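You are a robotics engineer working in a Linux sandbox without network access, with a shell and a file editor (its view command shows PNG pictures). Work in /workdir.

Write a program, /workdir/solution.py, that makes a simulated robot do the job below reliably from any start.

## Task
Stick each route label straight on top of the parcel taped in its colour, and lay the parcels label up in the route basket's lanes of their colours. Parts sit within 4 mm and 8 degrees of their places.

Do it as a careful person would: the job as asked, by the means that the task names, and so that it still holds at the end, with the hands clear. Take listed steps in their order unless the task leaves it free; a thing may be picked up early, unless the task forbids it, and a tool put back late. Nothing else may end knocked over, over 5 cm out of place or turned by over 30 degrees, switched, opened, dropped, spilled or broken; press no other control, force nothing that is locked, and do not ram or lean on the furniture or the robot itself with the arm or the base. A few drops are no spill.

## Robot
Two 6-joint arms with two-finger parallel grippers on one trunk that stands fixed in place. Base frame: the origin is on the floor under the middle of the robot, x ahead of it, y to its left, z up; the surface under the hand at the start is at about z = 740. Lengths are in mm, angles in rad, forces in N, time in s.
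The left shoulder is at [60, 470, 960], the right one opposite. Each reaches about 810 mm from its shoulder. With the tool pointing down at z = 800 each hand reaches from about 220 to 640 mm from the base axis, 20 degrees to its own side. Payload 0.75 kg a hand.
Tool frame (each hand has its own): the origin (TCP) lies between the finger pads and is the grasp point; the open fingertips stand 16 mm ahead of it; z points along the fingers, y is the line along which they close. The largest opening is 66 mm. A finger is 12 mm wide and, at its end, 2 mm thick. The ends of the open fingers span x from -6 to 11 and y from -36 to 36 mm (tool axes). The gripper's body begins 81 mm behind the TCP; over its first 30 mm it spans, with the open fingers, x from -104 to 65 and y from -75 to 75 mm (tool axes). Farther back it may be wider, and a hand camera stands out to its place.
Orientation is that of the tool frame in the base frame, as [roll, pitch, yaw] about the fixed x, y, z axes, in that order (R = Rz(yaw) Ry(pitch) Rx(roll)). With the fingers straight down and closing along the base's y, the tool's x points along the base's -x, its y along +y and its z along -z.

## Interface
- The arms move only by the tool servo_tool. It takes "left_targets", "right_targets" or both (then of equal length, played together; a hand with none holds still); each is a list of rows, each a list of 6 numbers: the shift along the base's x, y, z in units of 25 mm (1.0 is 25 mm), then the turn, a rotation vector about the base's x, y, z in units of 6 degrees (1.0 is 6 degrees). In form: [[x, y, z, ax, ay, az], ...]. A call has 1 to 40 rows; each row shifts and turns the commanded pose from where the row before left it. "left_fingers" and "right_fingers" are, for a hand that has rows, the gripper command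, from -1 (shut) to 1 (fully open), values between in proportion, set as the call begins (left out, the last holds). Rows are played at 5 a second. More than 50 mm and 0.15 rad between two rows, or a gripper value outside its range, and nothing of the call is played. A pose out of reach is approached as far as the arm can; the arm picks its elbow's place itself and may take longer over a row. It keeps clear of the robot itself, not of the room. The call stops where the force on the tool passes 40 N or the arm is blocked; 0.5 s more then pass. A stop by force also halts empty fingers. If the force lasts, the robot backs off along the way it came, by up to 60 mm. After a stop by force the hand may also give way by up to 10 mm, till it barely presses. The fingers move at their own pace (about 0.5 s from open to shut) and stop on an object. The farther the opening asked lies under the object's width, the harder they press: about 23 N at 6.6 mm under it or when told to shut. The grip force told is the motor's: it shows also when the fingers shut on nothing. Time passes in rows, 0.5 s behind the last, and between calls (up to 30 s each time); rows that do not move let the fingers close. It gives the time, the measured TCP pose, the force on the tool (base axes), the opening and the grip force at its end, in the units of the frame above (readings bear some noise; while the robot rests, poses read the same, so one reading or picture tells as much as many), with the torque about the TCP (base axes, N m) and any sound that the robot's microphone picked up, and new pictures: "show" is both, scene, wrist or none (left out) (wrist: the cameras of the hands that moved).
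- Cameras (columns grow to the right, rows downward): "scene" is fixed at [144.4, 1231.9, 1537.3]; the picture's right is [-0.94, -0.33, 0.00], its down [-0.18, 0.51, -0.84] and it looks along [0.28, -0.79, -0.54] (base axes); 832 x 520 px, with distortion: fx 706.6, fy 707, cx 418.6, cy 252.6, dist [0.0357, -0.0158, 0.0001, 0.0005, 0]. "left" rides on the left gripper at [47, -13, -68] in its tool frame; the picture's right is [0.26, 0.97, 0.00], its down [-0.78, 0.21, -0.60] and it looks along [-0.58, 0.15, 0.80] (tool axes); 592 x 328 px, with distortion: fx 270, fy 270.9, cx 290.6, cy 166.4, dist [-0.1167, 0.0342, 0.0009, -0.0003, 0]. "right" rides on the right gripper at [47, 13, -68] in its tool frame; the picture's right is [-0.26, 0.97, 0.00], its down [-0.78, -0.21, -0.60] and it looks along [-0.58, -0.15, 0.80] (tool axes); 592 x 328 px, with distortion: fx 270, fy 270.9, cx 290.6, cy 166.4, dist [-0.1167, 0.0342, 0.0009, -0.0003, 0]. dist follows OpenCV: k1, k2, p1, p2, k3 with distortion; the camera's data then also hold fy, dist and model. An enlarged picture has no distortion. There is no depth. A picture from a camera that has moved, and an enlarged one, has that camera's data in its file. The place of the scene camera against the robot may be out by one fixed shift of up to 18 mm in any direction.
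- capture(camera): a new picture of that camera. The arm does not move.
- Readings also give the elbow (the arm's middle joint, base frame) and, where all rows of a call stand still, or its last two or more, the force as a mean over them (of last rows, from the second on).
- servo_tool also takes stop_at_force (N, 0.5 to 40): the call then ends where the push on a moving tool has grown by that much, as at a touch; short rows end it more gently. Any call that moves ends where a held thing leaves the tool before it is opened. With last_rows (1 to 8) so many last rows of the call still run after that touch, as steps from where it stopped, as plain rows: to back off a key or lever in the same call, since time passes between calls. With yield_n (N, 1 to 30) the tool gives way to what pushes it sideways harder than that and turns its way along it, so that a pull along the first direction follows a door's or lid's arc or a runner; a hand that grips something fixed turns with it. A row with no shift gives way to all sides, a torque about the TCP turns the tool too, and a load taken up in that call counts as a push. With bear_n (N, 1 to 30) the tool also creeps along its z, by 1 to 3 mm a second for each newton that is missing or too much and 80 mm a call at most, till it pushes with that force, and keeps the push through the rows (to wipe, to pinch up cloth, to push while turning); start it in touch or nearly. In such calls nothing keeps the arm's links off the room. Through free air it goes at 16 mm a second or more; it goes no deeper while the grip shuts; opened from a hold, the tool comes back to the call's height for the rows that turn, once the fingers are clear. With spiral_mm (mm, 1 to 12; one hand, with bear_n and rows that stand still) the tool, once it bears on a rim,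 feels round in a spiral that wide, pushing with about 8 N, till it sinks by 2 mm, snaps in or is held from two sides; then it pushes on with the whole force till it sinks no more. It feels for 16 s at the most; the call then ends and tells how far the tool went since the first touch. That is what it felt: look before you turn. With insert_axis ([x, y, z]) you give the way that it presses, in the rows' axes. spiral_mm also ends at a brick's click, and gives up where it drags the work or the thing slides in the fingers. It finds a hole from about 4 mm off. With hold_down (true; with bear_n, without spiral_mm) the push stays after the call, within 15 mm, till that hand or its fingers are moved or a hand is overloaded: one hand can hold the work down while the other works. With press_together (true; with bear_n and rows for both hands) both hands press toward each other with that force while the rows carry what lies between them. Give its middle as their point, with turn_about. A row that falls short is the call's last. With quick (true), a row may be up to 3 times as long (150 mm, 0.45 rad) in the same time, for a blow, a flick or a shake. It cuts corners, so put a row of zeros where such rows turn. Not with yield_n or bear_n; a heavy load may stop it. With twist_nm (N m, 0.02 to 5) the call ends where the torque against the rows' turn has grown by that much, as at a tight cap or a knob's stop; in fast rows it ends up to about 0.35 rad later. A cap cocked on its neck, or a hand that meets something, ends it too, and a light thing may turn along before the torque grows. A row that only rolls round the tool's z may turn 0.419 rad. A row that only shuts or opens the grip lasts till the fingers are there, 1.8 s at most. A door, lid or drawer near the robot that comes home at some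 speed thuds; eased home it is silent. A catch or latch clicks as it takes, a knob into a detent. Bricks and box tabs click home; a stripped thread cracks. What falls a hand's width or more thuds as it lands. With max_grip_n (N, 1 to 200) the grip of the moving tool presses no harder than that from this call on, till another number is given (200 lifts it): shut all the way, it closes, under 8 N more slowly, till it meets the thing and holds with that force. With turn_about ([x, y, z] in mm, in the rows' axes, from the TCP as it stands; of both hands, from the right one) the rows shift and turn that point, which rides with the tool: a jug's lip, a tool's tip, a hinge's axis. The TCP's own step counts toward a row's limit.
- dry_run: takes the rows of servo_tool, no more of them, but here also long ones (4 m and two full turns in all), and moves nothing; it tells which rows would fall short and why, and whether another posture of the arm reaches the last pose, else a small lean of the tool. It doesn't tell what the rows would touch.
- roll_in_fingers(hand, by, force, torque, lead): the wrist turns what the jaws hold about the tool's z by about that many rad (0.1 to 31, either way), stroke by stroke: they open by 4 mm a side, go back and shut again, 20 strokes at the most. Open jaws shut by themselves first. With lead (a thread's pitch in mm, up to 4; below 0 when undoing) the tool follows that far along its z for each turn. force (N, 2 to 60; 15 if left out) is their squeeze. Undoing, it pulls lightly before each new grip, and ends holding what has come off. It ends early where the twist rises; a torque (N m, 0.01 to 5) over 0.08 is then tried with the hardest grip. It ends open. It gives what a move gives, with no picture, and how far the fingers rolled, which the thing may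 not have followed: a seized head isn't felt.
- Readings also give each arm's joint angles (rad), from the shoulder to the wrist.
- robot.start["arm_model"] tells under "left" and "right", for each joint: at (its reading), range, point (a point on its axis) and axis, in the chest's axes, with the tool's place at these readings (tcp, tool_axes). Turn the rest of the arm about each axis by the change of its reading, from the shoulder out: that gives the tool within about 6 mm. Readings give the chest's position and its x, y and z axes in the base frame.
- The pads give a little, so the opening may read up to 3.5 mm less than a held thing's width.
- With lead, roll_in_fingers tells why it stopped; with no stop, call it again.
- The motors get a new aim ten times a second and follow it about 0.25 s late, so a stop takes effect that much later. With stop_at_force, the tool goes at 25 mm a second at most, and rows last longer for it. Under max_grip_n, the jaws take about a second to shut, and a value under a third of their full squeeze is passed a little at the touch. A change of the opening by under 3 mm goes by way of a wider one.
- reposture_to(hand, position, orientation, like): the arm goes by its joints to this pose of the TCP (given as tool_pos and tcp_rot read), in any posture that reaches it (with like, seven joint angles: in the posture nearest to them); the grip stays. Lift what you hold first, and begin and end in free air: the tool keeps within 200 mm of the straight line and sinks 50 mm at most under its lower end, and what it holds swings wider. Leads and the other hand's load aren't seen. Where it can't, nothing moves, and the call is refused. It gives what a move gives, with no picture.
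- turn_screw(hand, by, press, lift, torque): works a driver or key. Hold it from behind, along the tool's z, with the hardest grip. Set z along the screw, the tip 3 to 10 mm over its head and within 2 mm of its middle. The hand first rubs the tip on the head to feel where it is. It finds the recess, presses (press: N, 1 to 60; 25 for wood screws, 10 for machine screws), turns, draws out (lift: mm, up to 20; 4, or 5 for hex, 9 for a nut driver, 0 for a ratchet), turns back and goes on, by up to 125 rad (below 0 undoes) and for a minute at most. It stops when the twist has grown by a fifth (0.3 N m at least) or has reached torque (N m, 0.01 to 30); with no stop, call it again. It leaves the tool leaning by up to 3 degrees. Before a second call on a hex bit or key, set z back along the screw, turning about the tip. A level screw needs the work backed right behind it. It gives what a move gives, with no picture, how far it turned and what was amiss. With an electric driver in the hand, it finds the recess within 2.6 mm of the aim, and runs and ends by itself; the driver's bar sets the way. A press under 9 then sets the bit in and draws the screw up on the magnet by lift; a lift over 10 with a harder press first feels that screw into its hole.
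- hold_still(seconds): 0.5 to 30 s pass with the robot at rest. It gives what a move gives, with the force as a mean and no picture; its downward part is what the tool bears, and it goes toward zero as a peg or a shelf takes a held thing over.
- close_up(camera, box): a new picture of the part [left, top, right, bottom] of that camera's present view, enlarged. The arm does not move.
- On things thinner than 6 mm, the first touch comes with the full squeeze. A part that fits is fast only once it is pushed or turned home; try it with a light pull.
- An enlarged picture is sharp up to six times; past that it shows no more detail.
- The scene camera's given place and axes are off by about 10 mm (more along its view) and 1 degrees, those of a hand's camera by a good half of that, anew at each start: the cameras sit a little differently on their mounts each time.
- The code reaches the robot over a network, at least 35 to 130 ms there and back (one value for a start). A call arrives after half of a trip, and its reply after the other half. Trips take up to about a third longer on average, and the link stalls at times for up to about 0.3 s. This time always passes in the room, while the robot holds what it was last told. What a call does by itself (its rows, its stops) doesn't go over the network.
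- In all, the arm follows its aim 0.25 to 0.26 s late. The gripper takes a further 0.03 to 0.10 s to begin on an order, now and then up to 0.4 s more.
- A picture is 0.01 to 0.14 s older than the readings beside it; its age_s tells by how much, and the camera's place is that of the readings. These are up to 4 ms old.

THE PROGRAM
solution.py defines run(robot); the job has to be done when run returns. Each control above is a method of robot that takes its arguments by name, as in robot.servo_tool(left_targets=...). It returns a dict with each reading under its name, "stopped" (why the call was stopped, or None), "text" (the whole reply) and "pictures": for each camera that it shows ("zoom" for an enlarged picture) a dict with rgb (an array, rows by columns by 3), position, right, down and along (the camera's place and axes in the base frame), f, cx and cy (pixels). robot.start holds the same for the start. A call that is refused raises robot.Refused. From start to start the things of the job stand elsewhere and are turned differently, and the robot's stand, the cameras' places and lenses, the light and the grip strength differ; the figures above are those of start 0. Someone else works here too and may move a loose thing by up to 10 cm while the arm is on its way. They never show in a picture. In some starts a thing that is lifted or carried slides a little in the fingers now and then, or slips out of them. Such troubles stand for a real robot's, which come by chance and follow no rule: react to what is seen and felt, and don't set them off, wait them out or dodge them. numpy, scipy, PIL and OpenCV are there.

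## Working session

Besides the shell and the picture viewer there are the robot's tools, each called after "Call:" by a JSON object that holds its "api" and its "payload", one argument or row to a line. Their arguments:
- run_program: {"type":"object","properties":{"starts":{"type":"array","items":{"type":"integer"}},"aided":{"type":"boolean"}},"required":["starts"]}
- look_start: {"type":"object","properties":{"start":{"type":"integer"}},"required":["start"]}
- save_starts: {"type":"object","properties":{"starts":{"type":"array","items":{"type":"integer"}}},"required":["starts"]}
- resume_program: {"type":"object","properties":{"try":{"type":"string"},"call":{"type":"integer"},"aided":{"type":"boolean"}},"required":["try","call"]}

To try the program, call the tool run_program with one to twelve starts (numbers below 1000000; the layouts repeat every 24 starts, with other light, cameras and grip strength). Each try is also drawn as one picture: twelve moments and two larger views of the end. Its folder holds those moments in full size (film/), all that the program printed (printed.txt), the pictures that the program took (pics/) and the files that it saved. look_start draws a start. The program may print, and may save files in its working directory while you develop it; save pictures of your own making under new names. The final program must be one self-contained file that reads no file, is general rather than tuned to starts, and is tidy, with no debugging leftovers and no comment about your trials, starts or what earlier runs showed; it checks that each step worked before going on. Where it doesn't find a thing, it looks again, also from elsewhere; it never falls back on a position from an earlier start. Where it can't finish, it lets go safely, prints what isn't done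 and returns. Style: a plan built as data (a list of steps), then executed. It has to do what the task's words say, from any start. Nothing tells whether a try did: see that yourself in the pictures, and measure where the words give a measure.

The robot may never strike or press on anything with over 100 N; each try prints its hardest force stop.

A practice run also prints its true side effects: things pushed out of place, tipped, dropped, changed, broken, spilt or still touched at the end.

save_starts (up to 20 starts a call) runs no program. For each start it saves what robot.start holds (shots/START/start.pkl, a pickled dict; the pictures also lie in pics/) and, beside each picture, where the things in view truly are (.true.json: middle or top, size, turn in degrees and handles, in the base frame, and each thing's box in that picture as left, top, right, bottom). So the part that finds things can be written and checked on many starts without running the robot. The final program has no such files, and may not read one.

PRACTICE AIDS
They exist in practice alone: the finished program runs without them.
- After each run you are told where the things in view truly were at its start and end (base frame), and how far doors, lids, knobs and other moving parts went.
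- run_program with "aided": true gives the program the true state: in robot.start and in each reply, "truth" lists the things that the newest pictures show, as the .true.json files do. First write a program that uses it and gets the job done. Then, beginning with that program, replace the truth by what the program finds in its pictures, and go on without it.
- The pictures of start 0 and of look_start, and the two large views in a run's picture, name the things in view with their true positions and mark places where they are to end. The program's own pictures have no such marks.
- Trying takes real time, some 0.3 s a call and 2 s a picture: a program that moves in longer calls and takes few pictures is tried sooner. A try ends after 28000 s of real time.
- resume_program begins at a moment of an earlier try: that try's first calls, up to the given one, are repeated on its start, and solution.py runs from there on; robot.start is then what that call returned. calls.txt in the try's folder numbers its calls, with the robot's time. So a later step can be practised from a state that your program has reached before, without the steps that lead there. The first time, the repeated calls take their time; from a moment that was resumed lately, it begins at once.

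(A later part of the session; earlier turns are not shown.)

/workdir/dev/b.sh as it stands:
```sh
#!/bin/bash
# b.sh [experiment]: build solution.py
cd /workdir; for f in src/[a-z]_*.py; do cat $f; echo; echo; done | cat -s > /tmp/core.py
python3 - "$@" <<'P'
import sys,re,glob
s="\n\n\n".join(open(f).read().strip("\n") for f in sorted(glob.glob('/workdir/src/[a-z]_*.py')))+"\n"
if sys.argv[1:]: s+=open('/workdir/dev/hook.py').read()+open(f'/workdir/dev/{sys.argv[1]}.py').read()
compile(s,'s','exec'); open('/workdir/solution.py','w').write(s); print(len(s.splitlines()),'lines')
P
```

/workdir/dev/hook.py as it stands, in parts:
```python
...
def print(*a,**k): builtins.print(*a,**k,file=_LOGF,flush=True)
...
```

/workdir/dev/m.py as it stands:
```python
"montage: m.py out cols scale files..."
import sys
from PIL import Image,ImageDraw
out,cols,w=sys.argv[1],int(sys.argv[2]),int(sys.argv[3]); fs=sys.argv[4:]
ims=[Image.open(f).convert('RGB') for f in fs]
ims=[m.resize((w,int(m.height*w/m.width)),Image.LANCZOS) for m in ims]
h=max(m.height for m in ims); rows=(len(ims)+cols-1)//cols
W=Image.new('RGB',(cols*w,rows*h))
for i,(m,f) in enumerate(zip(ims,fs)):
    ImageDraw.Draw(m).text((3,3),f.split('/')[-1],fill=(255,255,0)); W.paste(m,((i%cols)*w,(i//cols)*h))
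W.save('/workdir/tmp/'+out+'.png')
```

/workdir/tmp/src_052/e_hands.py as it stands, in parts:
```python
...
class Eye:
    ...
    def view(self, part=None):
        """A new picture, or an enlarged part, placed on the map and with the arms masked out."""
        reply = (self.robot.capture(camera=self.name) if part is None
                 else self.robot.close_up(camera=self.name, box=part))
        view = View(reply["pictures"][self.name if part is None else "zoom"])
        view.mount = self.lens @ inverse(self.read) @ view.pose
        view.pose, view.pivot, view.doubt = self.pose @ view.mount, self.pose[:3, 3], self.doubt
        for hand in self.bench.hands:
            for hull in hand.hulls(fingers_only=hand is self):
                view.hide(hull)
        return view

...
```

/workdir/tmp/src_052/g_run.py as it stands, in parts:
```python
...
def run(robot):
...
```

View /workdir/tmp/end167.png

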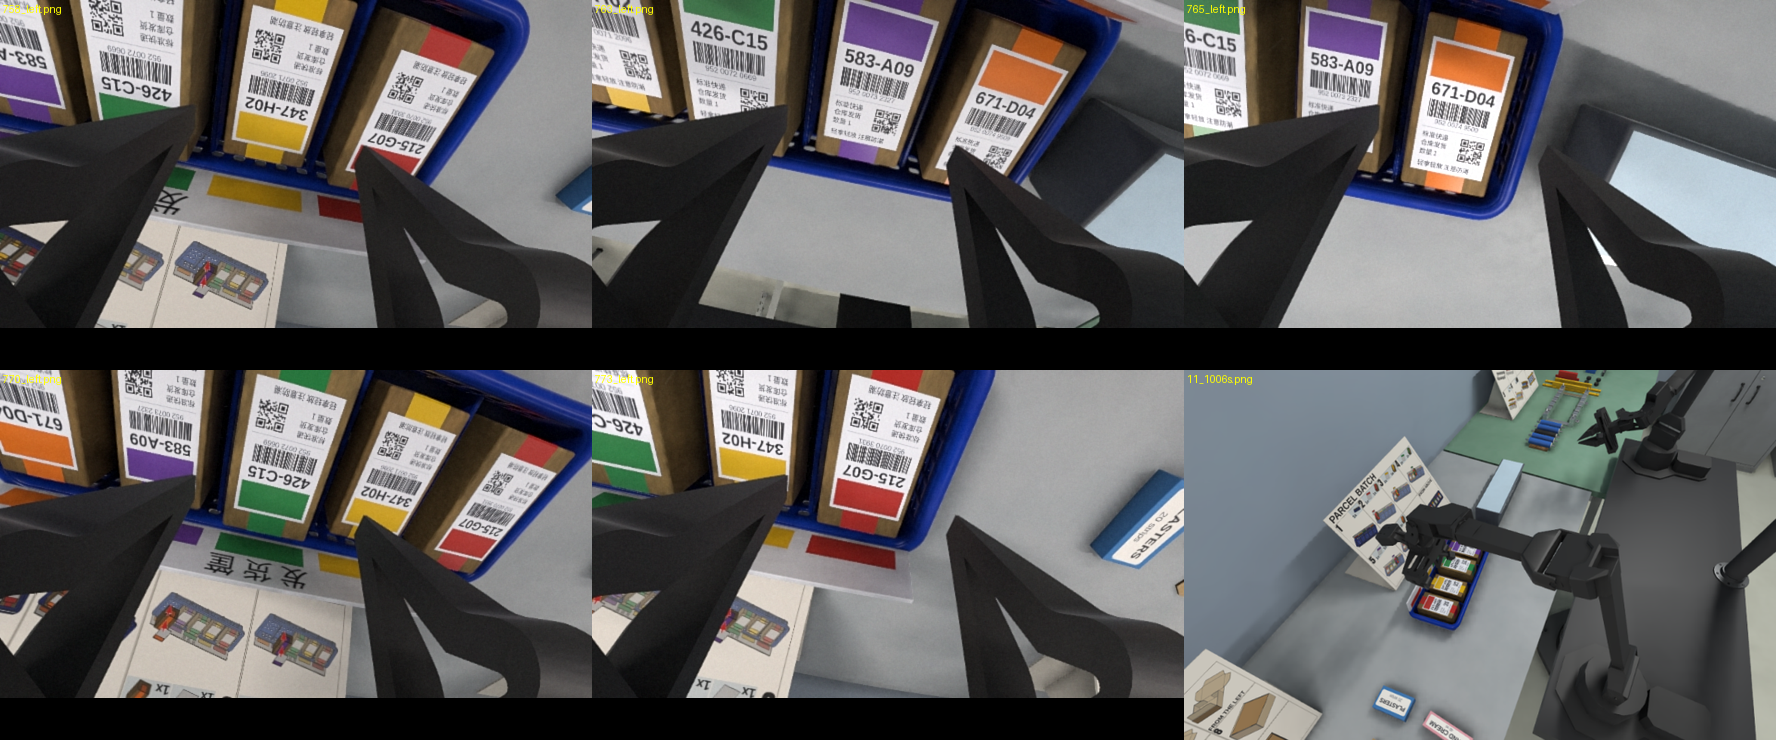

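```bash
cd /workdir; python3 - <<'P'
import glob,os,subprocess
ev=[(156,486),(159,29),(161,171),(161,190),(161,482),(162,693),(166,546),(166,589),(167,214),(167,302),(167,339),(167,357)]
for part,evs in (('a',ev[:6]),('b',ev[6:])):
    fs=[]
    for s,n in evs:
        ps=sorted(glob.glob(f'runs/052_start{s}/pics/*.png'))
        i=[int(os.path.basename(p)[:3]) for p in ps].index(n)
        fs+=ps[i-3:i+2]
        names=[os.path.basename(p) for p in ps][3:]
        calls=[l.split() for l in open(f'runs/052_start{s}/calls.txt')]
        k=0
        for c in calls:
            if c[3] in('capture','close_up'): c.append(names[k]); k+=1
        j=next(i for i,c in enumerate(calls) if len(c)>4 and int(c[4][:3])==n)
        print(s,n,'; '.join(f"{c[0]}:{float(c[1])-float(p[1]):.1f}"+(' '+c[4][:-4] if len(c)>4 else 'R'*(c[3][0]=='r')) for p,c in zip(calls[j-17:],calls[j-16:j+1])))
    subprocess.run(['python3','dev/m.py','ev'+part,'5','370',*fs])
P
```

```text
156 486 426:0.1 470_left; 427:0.4 471_scene; 428:5.5; 429:1.0; 430:1.3; 431:3.3R; 432:1.0; 433:0.1 477_left; 434:1.4; 435:1.3; 436:0.1 480_left; 437:2.1; 438:1.1; 439:0.8; 440:1.0; 441:1.2; 442:0.2 486_scene
159 29 8:7.1; 9:0.1 011_left; 10:15.3 012_scene; 11:3.4; 12:3.8; 13:0.0 016_left; 14:1.3; 15:1.4; 16:0.7; 17:0.1 020_left; 18:2.1; 19:1.1; 20:0.8; 21:0.9; 22:0.8; 23:4.0; 24:0.1 029_scene
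161 171 129:1.0; 130:1.0; 131:0.0 156_left; 132:1.1; 133:0.1 158_left; 134:0.9; 135:0.7; 136:0.3 161_left; 137:1.7; 138:0.0 163_left; 139:2.3; 140:2.2; 141:1.4; 142:1.8; 143:1.3; 144:0.1 170_left; 145:0.3 171_scene
161 190 146:4.1; 147:1.0; 148:6.1; 149:1.0; 150:0.0 177_left; 151:1.1; 152:1.2; 153:0.0 180_left; 154:1.6; 155:1.4; 156:2.1; 157:1.0; 158:1.1; 159:1.2; 160:1.0; 161:1.2; 162:0.0 190_scene
161 482 420:1.0; 421:4.5R; 422:1.0; 423:0.1 468_left; 424:0.8; 425:1.2; 426:0.1 471_left; 427:1.6; 428:1.4; 429:1.2; 430:2.2; 431:1.0; 432:1.2; 433:1.0; 434:1.1; 435:4.5; 436:0.0 482_scene
162 693 629:4.1; 630:0.2 677_left; 631:0.9; 632:1.0; 633:0.2 680_left; 634:1.5; 635:0.9; 636:1.4; 637:1.5; 638:0.8; 639:1.0; 640:1.3; 641:1.2; 642:1.0; 643:1.3; 644:4.1; 645:0.1 693_scene
166 546 487:0.1 529_left; 488:1.6; 489:1.2; 490:0.8; 491:0.2 533_left; 492:1.7; 493:1.4; 494:2.1; 495:1.1; 496:1.2; 497:1.3; 498:1.0; 499:1.5; 500:1.0; 501:2.0R; 502:0.8; 503:0.2 546_scene
166 589 529:1.0; 530:0.9; 531:0.8; 532:0.1 576_left; 533:1.4; 534:0.1 578_left; 535:1.3; 536:0.2 580_left; 537:1.7; 538:0.2 582_left; 539:2.3; 540:2.3; 541:1.4; 542:1.8; 543:1.3; 544:0.1 588_left; 545:0.4 589_scene
167 214 170:0.9; 171:0.1 198_right; 172:1.0; 173:3.4; 174:0.1 201_left; 175:1.1; 176:0.1 203_left; 177:1.9; 178:0.0 205_left; 179:2.5; 180:0.9; 181:0.8; 182:0.8; 183:0.8; 184:3.6; 185:3.6; 186:0.1 214_scene
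167 302 252:0.9; 253:2.8; 254:0.2 287_left; 255:1.0; 256:1.2; 257:0.1 290_left; 258:2.3; 259:1.4; 260:1.4; 261:1.1; 262:2.5; 263:1.0; 264:1.1; 265:1.0; 266:1.1; 267:3.9; 268:0.0 302_scene
167 339 287:1.1; 288:1.6; 289:2.6; 290:1.2; 291:0.9; 292:0.1 327_left; 293:1.3; 294:0.0 329_left; 295:1.2; 296:0.0 331_left; 297:1.7; 298:0.1 334_left; 299:2.1; 300:1.8; 301:1.1; 302:0.1 338_left; 303:0.3 339_scene
167 357 305:3.0; 306:0.8; 307:0.0 343_left; 308:1.5; 309:1.2; 310:0.1 346_left; 311:2.3; 312:1.4; 313:1.4; 314:1.1; 315:1.7; 316:1.0; 317:1.0; 318:1.6; 319:0.9; 320:0.8; 321:0.1 357_scene
```

View /workdir/tmp/eva.png

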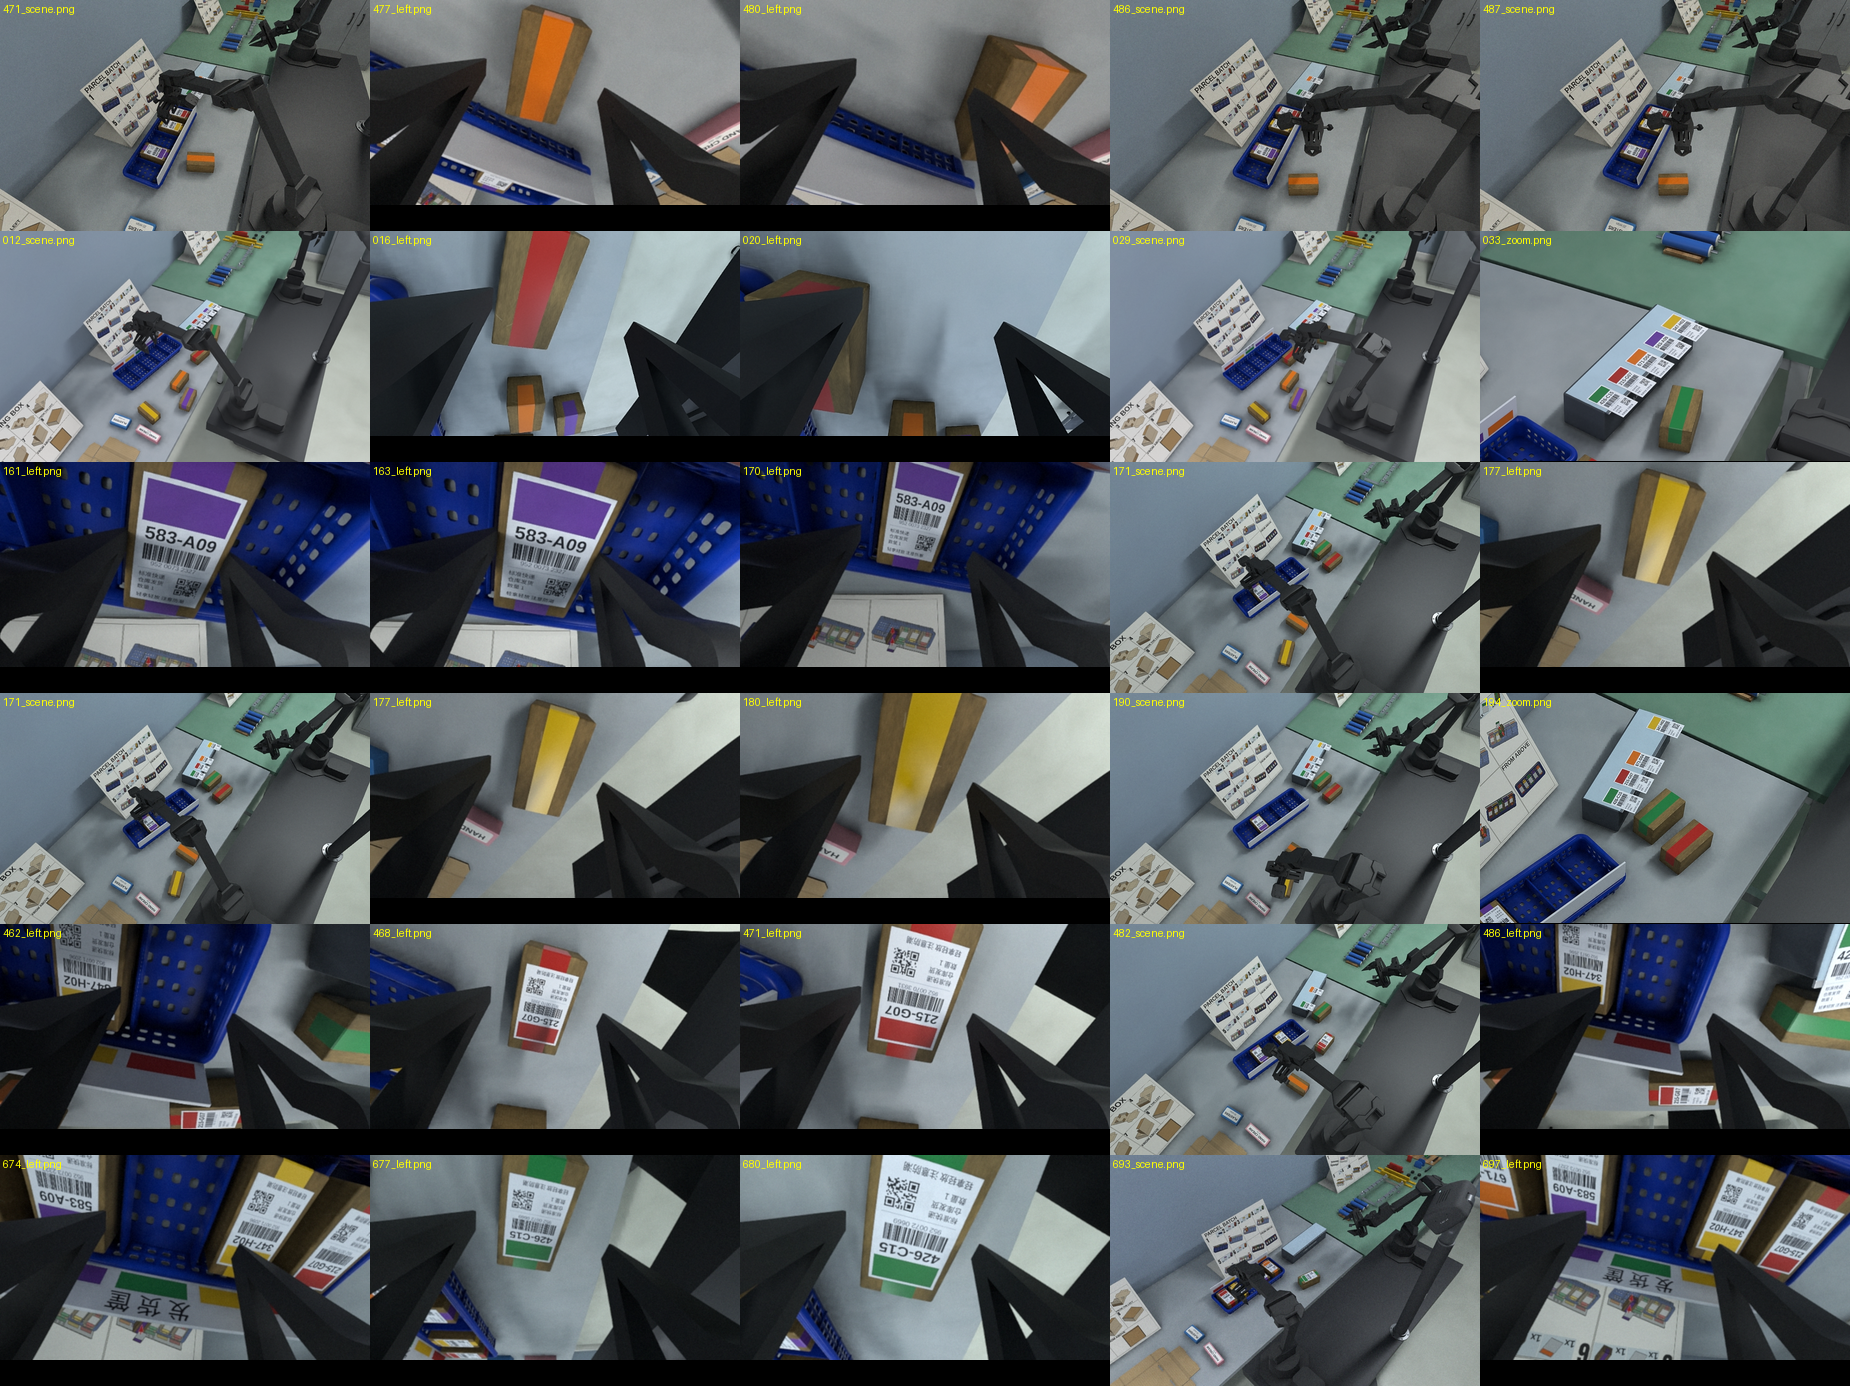

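View /workdir/tmp/evb.png

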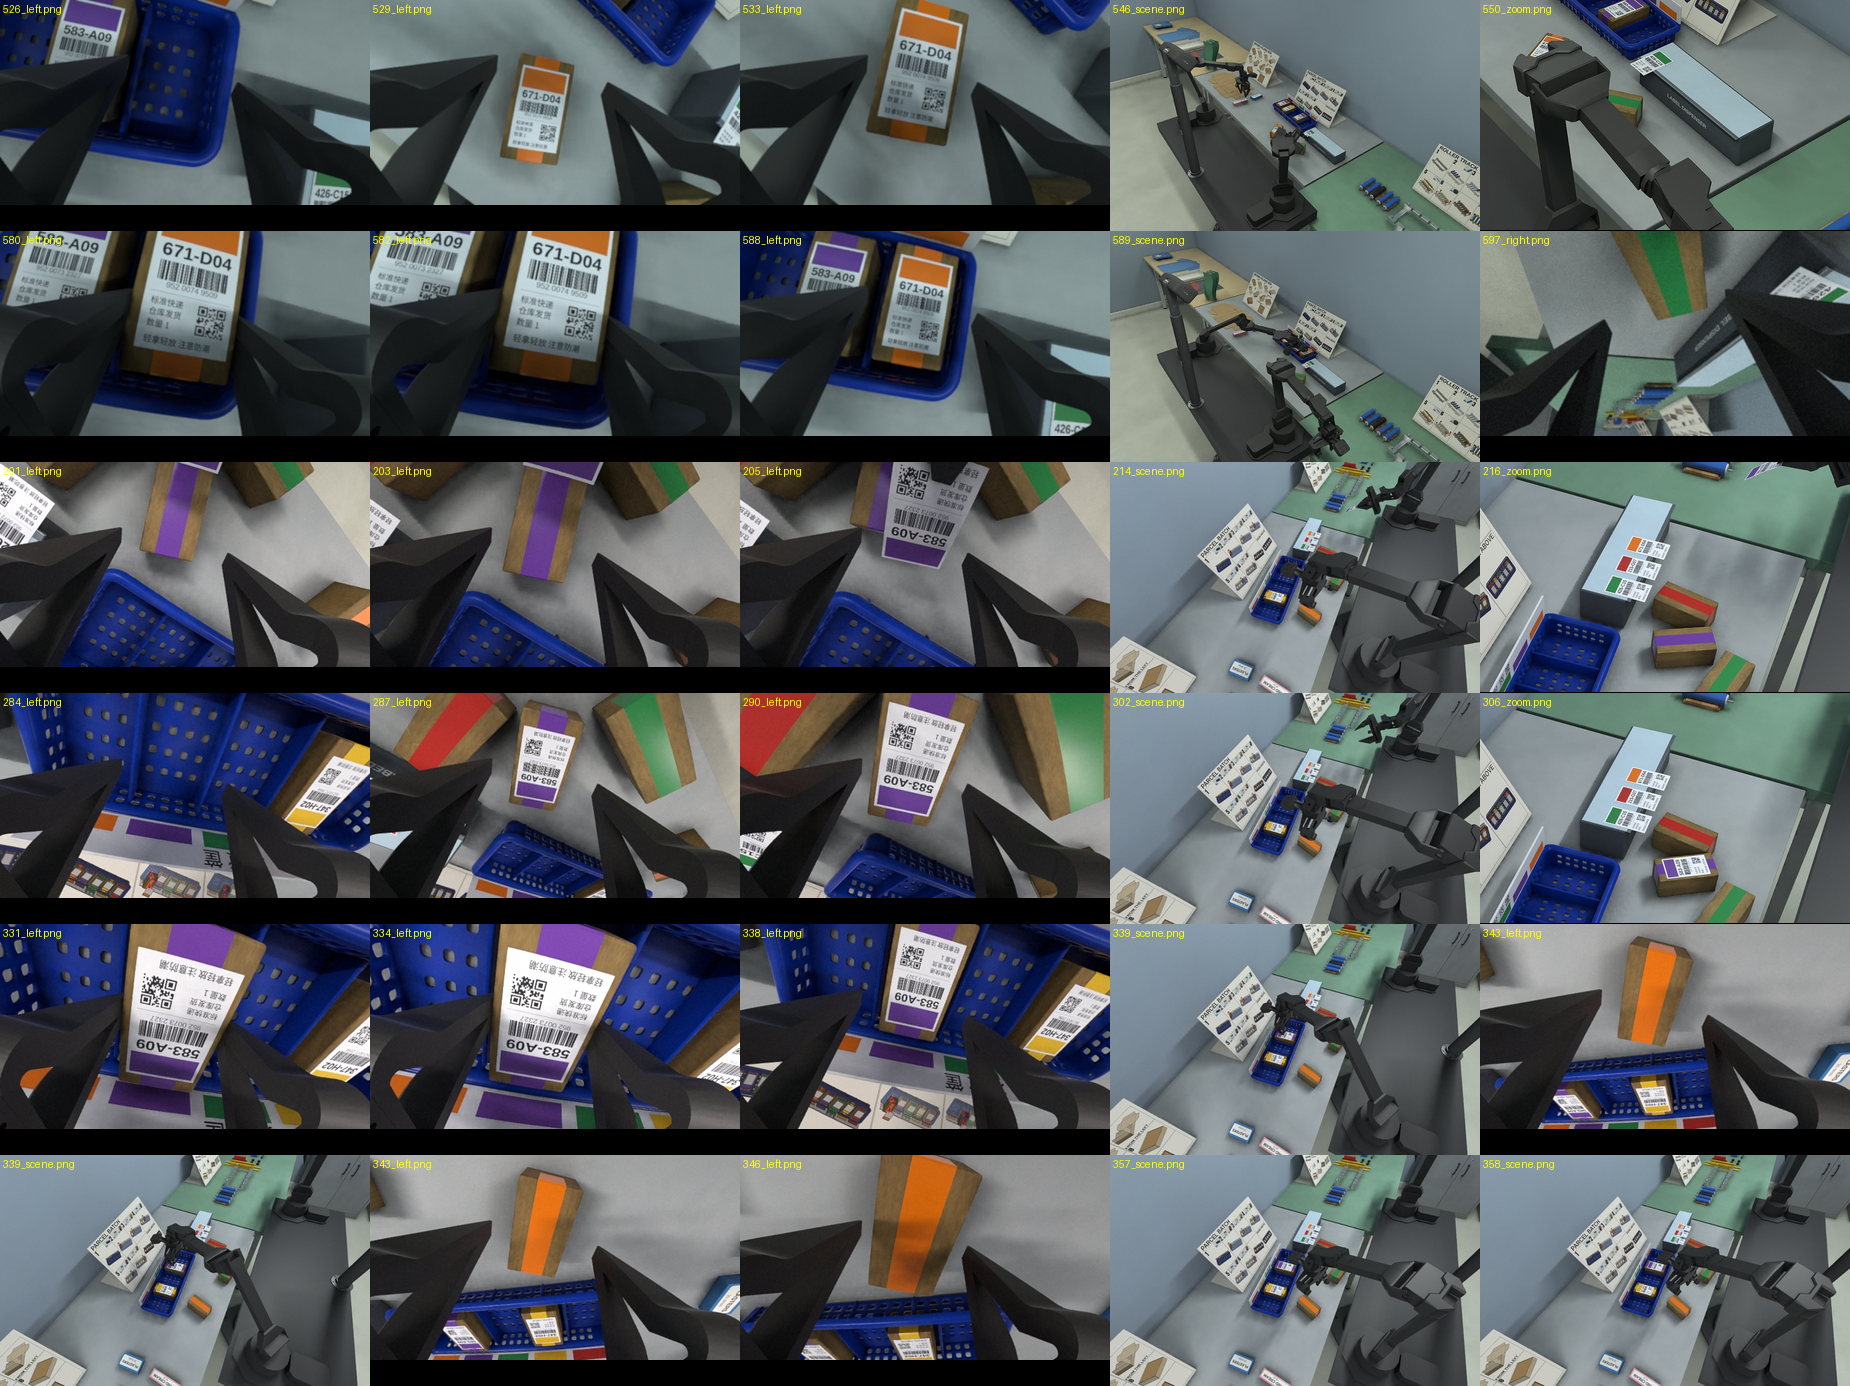

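```bash
cd /workdir; p=runs/052_start164/pics; python3 dev/m.py e164 5 370 $(ls $p/*.png | awk -F/ '{n=substr($NF,1,3)+0; if (n>=125 && n<=201) print}'); python3 - <<'P'
import glob,os
s=164
names=[os.path.basename(p) for p in sorted(glob.glob(f'runs/052_start{s}/pics/*.png'))][3:]
calls=[l.split() for l in open(f'runs/052_start{s}/calls.txt')]
k=0
for c in calls:
    if c[3] in('capture','close_up'): c.append(names[k]); k+=1
print('; '.join(f"{c[0]}:{float(c[1])-float(p[1]):.1f}"+(' '+c[4][:-4] if len(c)>4 else 'R'*(c[3][0]=='r')) for p,c in zip(calls[105:],calls[106:185])))
P
cat > solution.py <<'E'
def run(robot):
    s = robot.start
    print({k: s[k] for k in ("stopped", "left_tool_pos", "left_wrist_force", "left_width") if k in s})
E
```

```text
107:0.1 125_left; 108:1.1; 109:0.1 128_left; 110:1.0; 111:0.0 130_left; 112:1.1; 113:0.0 132_left; 114:0.9; 115:0.7; 116:0.8; 117:0.7; 118:1.6; 119:1.4; 120:0.9; 121:1.6; 122:1.3; 123:2.6; 124:1.1; 125:1.6; 126:4.2; 127:1.0; 128:1.1; 129:2.0; 130:0.1 151_left; 131:1.8; 132:1.4; 133:8.6; 134:2.3; 135:1.2; 136:0.9; 137:0.1 159_left; 138:1.6; 139:1.6; 140:8.5; 141:2.4; 142:1.0; 143:0.9; 144:0.1 167_left; 145:1.0; 146:3.2; 147:0.1 170_left; 148:1.4; 149:0.1 172_left; 150:0.9; 151:3.1; 152:0.1 176_left; 153:1.1; 154:1.1; 155:0.1 179_left; 156:2.3; 157:1.5; 158:1.4; 159:1.2; 160:1.5; 161:3.0; 162:1.2; 163:0.9; 164:0.1 189_left; 165:1.2; 166:0.1 191_left; 167:1.1; 168:0.0 193_left; 169:1.7; 170:0.0 195_left; 171:2.3; 172:1.3; 173:1.8; 174:1.3; 175:0.1 200_left; 176:0.3 201_scene; 177:3.8; 178:1.0; 179:0.9; 180:2.8R; 181:0.9; 182:0.8; 183:0.0 208_left; 184:1.2; 185:1.2
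```

View /workdir/tmp/e164.png

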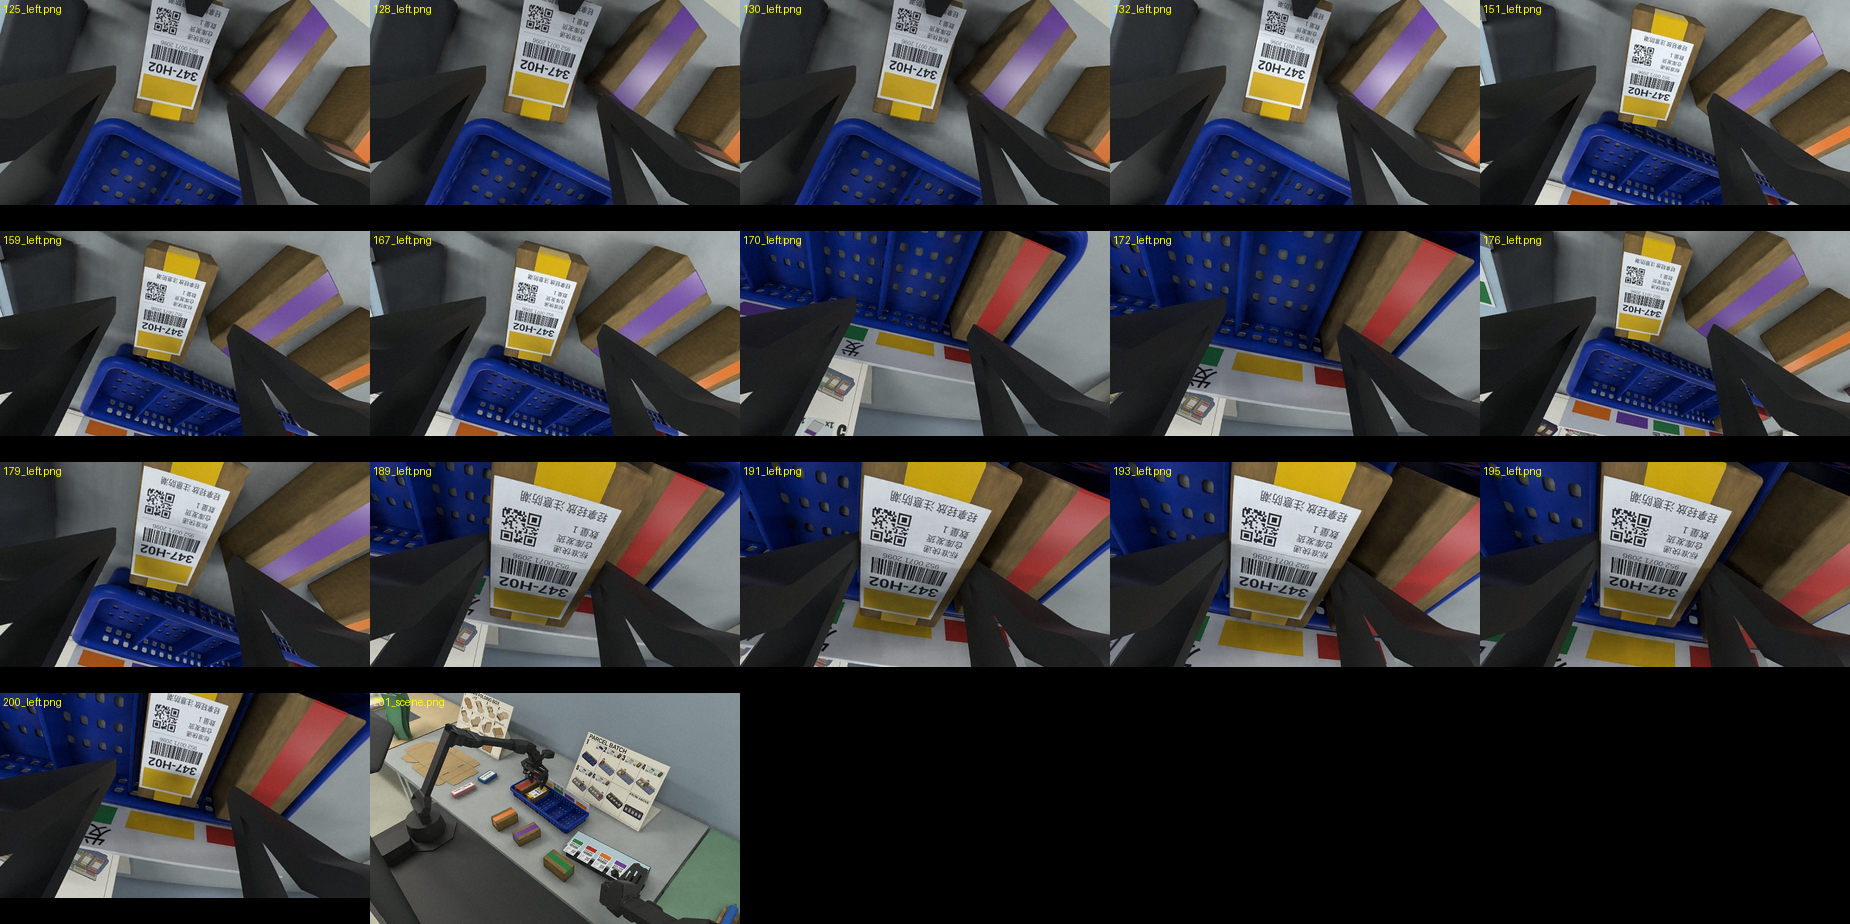

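Call:
{"api": "resume_program", "payload": {
  "try": "052_start161",
  "call": 157,
  "aided": true
}}

```text
start 161: the program ran to its end; ended at 233 s after 0 calls; force stops 0; side effects: none; picture: runs/053_start161/film.png
truly, at the start (base frame, mm): route basket middle [562.0, 254.0, 787.0], turned 75.0 degrees; red-taped parcel middle [381.0, -59.0, 765.0], turned 169.0 degrees; red route label middle [553.0, -116.0, 815.0], turned -81.0 degrees; yellow-taped parcel middle [300.0, 491.0, 761.0], turned 20.0 degrees; yellow route label middle [581.0, -296.0, 815.0], turned -81.0 degrees; green-taped parcel middle [472.0, -94.0, 768.0], turned 171.0 degrees; green route label middle [544.0, -55.0, 815.0], turned -81.0 degrees; purple-taped parcel middle [338.0, 212.0, 763.0], turned -62.0 degrees; purple route label middle [572.0, -236.0, 815.0], turned -81.0 degrees; orange-taped parcel middle [339.0, 345.0, 766.0], turned -91.0 degrees; orange route label middle [563.0, -176.0, 815.0], turned -81.0 degrees; label dispenser middle [597.0, -171.0, 777.0], turned -81.0 degrees
truly, at the end (base frame, mm): route basket middle [562.0, 254.0, 787.0], turned 75.0 degrees; red-taped parcel middle [381.0, -59.0, 765.0], turned 169.0 degrees; red route label middle [553.0, -116.0, 815.0], turned -81.0 degrees; yellow-taped parcel middle [300.0, 491.0, 761.0], turned 20.0 degrees; yellow route label middle [581.0, -296.0, 815.0], turned -81.0 degrees; green-taped parcel middle [472.0, -94.0, 768.0], turned 171.0 degrees; green route label middle [544.0, -55.0, 815.0], turned -81.0 degrees; purple-taped parcel middle [582.0, 326.0, 767.0], turned 75.0 degrees; purple route label middle [583.0, 328.0, 790.0], turned 75.0 degrees; orange-taped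 parcel middle [339.0, 345.0, 766.0], turned -91.0 degrees; orange route label middle [563.0, -176.0, 815.0], turned -81.0 degrees; hand cream box middle [355.0, 630.0, 753.0], turned -5.0 degrees; plaster box middle [505.0, 630.0, 751.0], turned 5.0 degrees; brown folding box inner wall middle [430.0, 736.0, 741.0], turned to -0.0 degrees (shut 90.0, open 0.0); brown folding box left front ear middle [317.0, 796.0, 741.0], turned to -0.0 degrees (shut 90.0, open 0.0); brown folding box wall top middle [430.0, 765.0, 741.0], turned to -0.0 degrees (shut 90.0, open 0.0)
truly, parts that move: brown folding box inner wall turns from 90 (shut) to 0 (open) degrees: -0 at the start, -0 to -0 on the way, -0 at the end; brown folding box wall top turns from 90 (shut) to 0 (open) degrees: -0 at the start, -0 to -0 on the way, -0 at the end; brown folding box left front ear turns from 90 (shut) to 0 (open) degrees: -0 at the start, -0 to -0 on the way, -0 at the end
{'stopped': None, 'left_tool_pos': [293.4, 495.2, 821.9], 'left_wrist_force': [-0.7, 1.2, -4.6], 'left_width': 0.0}
```

Call:
{"api": "resume_program", "payload": {
  "try": "052_start167",
  "call": 261,
  "aided": true
}}

```text
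start 167: the program ran to its end; ended at 389 s after 0 calls; force stops 0; side effects: purple parcel is still touched; picture: runs/054_start167/film.png
truly, at the start (base frame, mm): route basket middle [543.0, 270.0, 787.0], turned -84.0 degrees; red-taped parcel middle [409.0, -49.0, 765.0], turned -98.0 degrees; red route label middle [513.0, -69.0, 815.0], turned -86.0 degrees; yellow-taped parcel middle [386.0, 549.0, 761.0], turned -174.0 degrees; yellow route label middle [525.0, -252.0, 815.0], turned -86.0 degrees; green-taped parcel middle [288.0, 102.0, 768.0], turned 169.0 degrees; green route label middle [509.0, -8.0, 815.0], turned -86.0 degrees; purple-taped parcel middle [387.0, 214.0, 763.0], turned 4.0 degrees; purple route label middle [521.0, -191.0, 815.0], turned -86.0 degrees; orange-taped parcel middle [350.0, 350.0, 766.0], turned -106.0 degrees; orange route label middle [517.0, -130.0, 815.0], turned -86.0 degrees; label dispenser middle [552.0, -128.0, 777.0], turned -86.0 degrees
truly, at the end (base frame, mm): route basket middle [543.0, 270.0, 787.0], turned -84.0 degrees; red-taped parcel middle [409.0, -49.0, 765.0], turned -98.0 degrees; red route label middle [514.0, -69.0, 815.0], turned -86.0 degrees; yellow-taped parcel middle [534.0, 343.0, 765.0], turned 96.0 degrees; yellow route label middle [535.0, 344.0, 786.0], turned -83.0 degrees; green-taped parcel middle [288.0, 102.0, 768.0], turned 169.0 degrees; green route label middle [509.0, -8.0, 815.0], turned -86.0 degrees; purple-taped parcel middle [378.0, 40.0, 789.0], turned -61.0 degrees; purple route label middle [379.0, 40.0, 812.0], turned -60.0 degrees; orange-taped parcel middle [350.0, 350.0, 766.0], turned -106.0 degrees; orange route label middle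 [518.0, -130.0, 815.0], turned -86.0 degrees; label dispenser middle [553.0, -128.0, 777.0], turned -86.0 degrees; track roller middle [525.0, -535.0, 762.0], turned 90.0 degrees; track roller middle [525.0, -578.0, 762.0], turned 90.0 degrees; brake roller middle [525.0, -615.0, 762.0], turned 90.0 degrees; roller rest middle [525.0, -618.0, 746.0], turned -90.0 degrees
truly, parts that move: brown folding box inner wall turns from 90 (shut) to 0 (open) degrees: -0 at the start, -0 to -0 on the way, -0 at the end; brown folding box wall top turns from 90 (shut) to 0 (open) degrees: -0 at the start, -0 to -0 on the way, -0 at the end; brown folding box front wall turns from 90 (shut) to 0 (open) degrees: -0 at the start, -0 to -0 on the way, -0 at the end
{'stopped': None, 'left_tool_pos': [377.9, 41.7, 809.8], 'left_wrist_force': [-0.3, 0.1, -6.1], 'left_width': 54.2}
```

Call:
{"api": "resume_program", "payload": {
  "try": "052_start167",
  "call": 314,
  "aided": true
}}

```text
start 167: the program ran to its end; ended at 466 s after 0 calls; force stops 0; side effects: orange parcel is still touched; picture: runs/055_start167/film.png
truly, at the start (base frame, mm): route basket middle [543.0, 270.0, 787.0], turned -84.0 degrees; red-taped parcel middle [409.0, -49.0, 765.0], turned -98.0 degrees; red route label middle [513.0, -69.0, 815.0], turned -86.0 degrees; yellow-taped parcel middle [386.0, 549.0, 761.0], turned -174.0 degrees; yellow route label middle [525.0, -252.0, 815.0], turned -86.0 degrees; green-taped parcel middle [288.0, 102.0, 768.0], turned 169.0 degrees; green route label middle [509.0, -8.0, 815.0], turned -86.0 degrees; purple-taped parcel middle [387.0, 214.0, 763.0], turned 4.0 degrees; purple route label middle [521.0, -191.0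, 815.0], turned -86.0 degrees; orange-taped parcel middle [350.0, 350.0, 766.0], turned -106.0 degrees; orange route label middle [517.0, -130.0, 815.0], turned -86.0 degrees; label dispenser middle [552.0, -128.0, 777.0], turned -86.0 degrees
truly, at the end (base frame, mm): route basket middle [543.0, 270.0, 787.0], turned -84.0 degrees; red-taped parcel middle [409.0, -49.0, 765.0], turned -98.0 degrees; red route label middle [514.0, -69.0, 815.0], turned -86.0 degrees; yellow-taped parcel middle [534.0, 343.0, 765.0], turned 96.0 degrees; yellow route label middle [535.0, 344.0, 786.0], turned -83.0 degrees; green-taped parcel middle [288.0, 102.0, 768.0], turned 169.0 degrees; green route label middle [509.0, -8.0, 815.0], turned -86.0 degrees; purple-taped parcel middle [547.0, 195.0, 767.0], turned -83.0 degrees; purple route label middle [547.0, 194.0, 790.0], turned -83.0 degrees; orange-taped parcel middle [353.0, 351.0, 796.0], turned -106.0 degrees; orange route label middle [518.0, -130.0, 815.0], turned -86.0 degrees; hand cream box middle [355.0, 680.0, 753.0], turned -5.0 degrees; plaster box middle [505.0, 680.0, 751.0], turned 5.0 degrees; brown folding box inner wall middle [430.0, 786.0, 741.0], turned to -0.0 degrees (shut 90.0, open 0.0)
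truly, parts that move: brown folding box inner wall turns from 90 (shut) to 0 (open) degrees: -0 at the start, -0 to -0 on the way, -0 at the end
{'stopped': None, 'left_tool_pos': [349.6, 353.0, 813.5], 'left_wrist_force': [-0.8, 0.7, -6.7], 'left_width': 55.5}
```

Call:
{"api": "resume_program", "payload": {
  "try": "052_start161",
  "call": 430,
  "aided": true
}}

```text
start 161: the program ran to its end; ended at 601 s after 0 calls; force stops 0; side effects: red parcel is still touched; yellow label is still touched; picture: runs/056_start161/film.png
truly, at the start (base frame, mm): route basket middle [562.0, 254.0, 787.0], turned 75.0 degrees; red-taped parcel middle [381.0, -59.0, 765.0], turned 169.0 degrees; red route label middle [553.0, -116.0, 815.0], turned -81.0 degrees; yellow-taped parcel middle [300.0, 491.0, 761.0], turned 20.0 degrees; yellow route label middle [581.0, -296.0, 815.0], turned -81.0 degrees; green-taped parcel middle [472.0, -94.0, 768.0], turned 171.0 degrees; green route label middle [544.0, -55.0, 815.0], turned -81.0 degrees; purple-taped parcel middle [338.0, 212.0, 763.0], turned -62.0 degrees; purple route label middle [572.0, -236.0, 815.0], turned -81.0 degrees; orange-taped parcel middle [339.0, 345.0, 766.0], turned -91.0 degrees; orange route label middle [563.0, -176.0, 815.0], turned -81.0 degrees; label dispenser middle [597.0, -171.0, 777.0], turned -81.0 degrees
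truly, at the end (base frame, mm): route basket middle [562.0, 254.0, 787.0], turned 75.0 degrees; red-taped parcel middle [351.0, 131.0, 905.0], turned 179.0 degrees; red route label middle [352.0, 91.0, 918.0], turned 5.0 degrees; yellow-taped parcel middle [350.0, 240.0, 761.0], turned 15.0 degrees; green-taped parcel middle [472.0, -94.0, 768.0], turned 171.0 degrees; green route label middle [543.0, -56.0, 815.0], turned -81.0 degrees; purple-taped parcel middle [582.0, 326.0, 767.0], turned 75.0 degrees; purple route label middle [583.0, 328.0, 790.0], turned 75.0 degrees; orange-taped parcel middle [339.0, 345.0, 766.0], turned -91.0 degrees; orange route label middle [563.0, -176.0, 815.0], turned -81.0 degrees; label dispenser middle [598.0, -171.0, 777.0], turned -81.0 degrees; track roller middle [525.0, -585.0, 762.0], turned 90.0 degrees; track roller middle [525.0, -628.0, 762.0], turned 90.0 degrees
truly, parts that move: brown folding box inner wall turns from 90 (shut) to 0 (open) degrees: -0 at the start, -0 to -0 on the way, -0 at the end; brown folding box wall top turns from 90 (shut) to 0 (open) degrees: -0 at the start, -0 to -0 on the way, -0 at the end; brown folding box front wall turns from 90 (shut) to 0 (open) degrees: -0 at the start, -0 to -0 on the way, -0 at the end
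{'stopped': None, 'left_tool_pos': [348.6, 71.5, 910.2], 'left_wrist_force': [-0.2, 0.0, -5.8], 'left_width': 55.4}
```

Call:
{"api": "resume_program", "payload": {
  "try": "052_start166",
  "call": 495,
  "aided": true
}}

```text
start 166: the program ran to its end; ended at 714 s after 0 calls; force stops 0; side effects: none; picture: runs/057_start166/film.png
truly, at the start (base frame, mm): route basket middle [642.0, 219.0, 787.0], turned -91.0 degrees; red-taped parcel middle [374.0, 74.0, 765.0], turned -60.0 degrees; red route label middle [545.0, -133.0, 815.0], turned -91.0 degrees; yellow-taped parcel middle [478.0, 417.0, 761.0], turned 10.0 degrees; yellow route label middle [543.0, -316.0, 815.0], turned -91.0 degrees; green-taped parcel middle [426.0, -100.0, 768.0], turned -145.0 degrees; green route label middle [546.0, -72.0, 815.0], turned -91.0 degrees; purple-taped parcel middle [406.0, 226.0, 763.0], turned 65.0 degrees; purple route label middle [544.0, -255.0, 815.0], turned -91.0 degrees; orange-taped parcel middle [356.0, 337.0, 766.0], turned -77.0 degrees; orange route label middle [544.0, -194.0, 815.0], turned -91.0 degrees; label dispenser middle [579.0, -195.0, 777.0], turned -91.0 degrees
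truly, at the end (base frame, mm): route basket middle [642.0, 219.0, 787.0], turned -91.0 degrees; red-taped parcel middle [646.0, 367.0, 769.0], turned -91.0 degrees; red route label middle [648.0, 366.0, 794.0], turned -91.0 degrees; yellow-taped parcel middle [644.0, 295.0, 765.0], turned -91.0 degrees; yellow route label middle [644.0, 293.0, 786.0], turned -90.0 degrees; green-taped parcel middle [426.0, -100.0, 768.0], turned -145.0 degrees; green route label middle [546.0, -72.0, 815.0], turned -90.0 degrees; purple-taped parcel middle [641.0, 147.0, 767.0], turned -91.0 degrees; purple route label middle [642.0, 147.0, 790.0], turned -91.0 degrees; orange-taped parcel middle [416.0, 119.0, 766.0], turned -60.0 degrees; orange route label middle [416.0, 119.0, 793.0], turned -60.0 degrees; label dispenser middle [580.0, -195.0, 777.0], turned -90.0 degrees; track roller middle [575.0, -585.0, 762.0], turned 90.0 degrees; leaflet middle [848.0, 173.0, 873.0], turned -87.0 degrees
truly, parts that move: brown folding box left front ear turns from 90 (shut) to 0 (open) degrees: -0 at the start, -0 to -0 on the way, -0 at the end; brown folding box left side turns from 90 (shut) to 0 (open) degrees: -0 at the start, -0 to -0 on the way, -0 at the end; brown folding box inner wall turns from 90 (shut) to 0 (open) degrees: -0 at the start, -0 to -0 on the way, -0 at the end; brown folding box wall top turns from 90 (shut) to 0 (open) degrees: -0 at the start, -0 to -0 on the way, -0 at the end
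{'stopped': None, 'left_tool_pos': [394.9, 98.7, 830.4], 'left_wrist_force': [-0.5, 1.5, -3.6], 'left_width': 0.0}
```

Call:
{"api": "resume_program", "payload": {
  "try": "052_start162",
  "call": 640,
  "aided": true
}}

```text
start 162: the program ran to its end; ended at 922 s after 0 calls; force stops 0; side effects: none; picture: runs/058_start162/film.png
truly, at the start (base frame, mm): route basket middle [535.0, 256.0, 787.0], turned -92.0 degrees; red-taped parcel middle [343.0, 90.0, 765.0], turned -116.0 degrees; red route label middle [491.0, -118.0, 815.0], turned -89.0 degrees; yellow-taped parcel middle [302.0, 404.0, 761.0], turned -11.0 degrees; yellow route label middle [494.0, -301.0, 815.0], turned -89.0 degrees; green-taped parcel middle [334.0, -63.0, 768.0], turned -58.0 degrees; green route label middle [489.0, -57.0, 815.0], turned -89.0 degrees; purple-taped parcel middle [315.0, 274.0, 763.0], turned -98.0 degrees; purple route label middle [493.0, -240.0, 815.0], turned -89.0 degrees; orange-taped parcel middle [399.0, 423.0, 766.0], turned -179.0 degrees; orange route label middle [492.0, -179.0, 815.0], turned -89.0 degrees; label dispenser middle [527.0, -178.0, 777.0], turned -89.0 degrees; leaflet middle [739.0, 112.0, 873.0], turned -90.0 degrees
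truly, at the end (base frame, mm): route basket middle [535.0, 256.0, 787.0], turned -92.0 degrees; red-taped parcel middle [541.0, 403.0, 769.0], turned 88.0 degrees; red route label middle [540.0, 402.0, 794.0], turned -93.0 degrees; yellow-taped parcel middle [537.0, 330.0, 765.0], turned -92.0 degrees; yellow route label middle [537.0, 328.0, 786.0], turned -91.0 degrees; green-taped parcel middle [326.0, 12.0, 768.0], turned -15.0 degrees; green route label middle [326.0, 11.0, 796.0], turned -15.0 degrees; purple-taped parcel middle [530.0, 183.0, 767.0], turned 88.0 degrees; purple route label middle [531.0, 183.0, 790.0], turned -93.0 degrees; orange-taped parcel middle [527.0, 108.0, 770.0], turned 88.0 degrees; orange route label middle [528.0, 110.0, 797.0], turned -92.0 degrees; label dispenser middle [528.0, -178.0, 777.0], turned -89.0 degrees; track roller middle [525.0, -585.0, 762.0], turned 90.0 degrees; leaflet middle [739.0, 112.0, 873.0], turned -90.0 degrees; track roller middle [525.0, -628.0, 762.0], turned 90.0 degrees
truly, parts that move: brown folding box left front ear turns from 90 (shut) to 0 (open) degrees: -0 at the start, -0 to -0 on the way, -0 at the end; brown folding box inner wall turns from 90 (shut) to 0 (open) degrees: -0 at the start, -0 to -0 on the way, -0 at the end; brown folding box wall top turns from 90 (shut) to 0 (open) degrees: -0 at the start, -0 to -0 on the way, -0 at the end
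{'stopped': None, 'left_tool_pos': [320.9, 6.6, 877.0], 'left_wrist_force': [0.2, -0.3, -4.2], 'left_width': 0.0}
```

```bash
cd /workdir; dev/b.sh; cmp solution.py tmp/solution_052.py && echo restored
```

```text
1859 lines
restored
```

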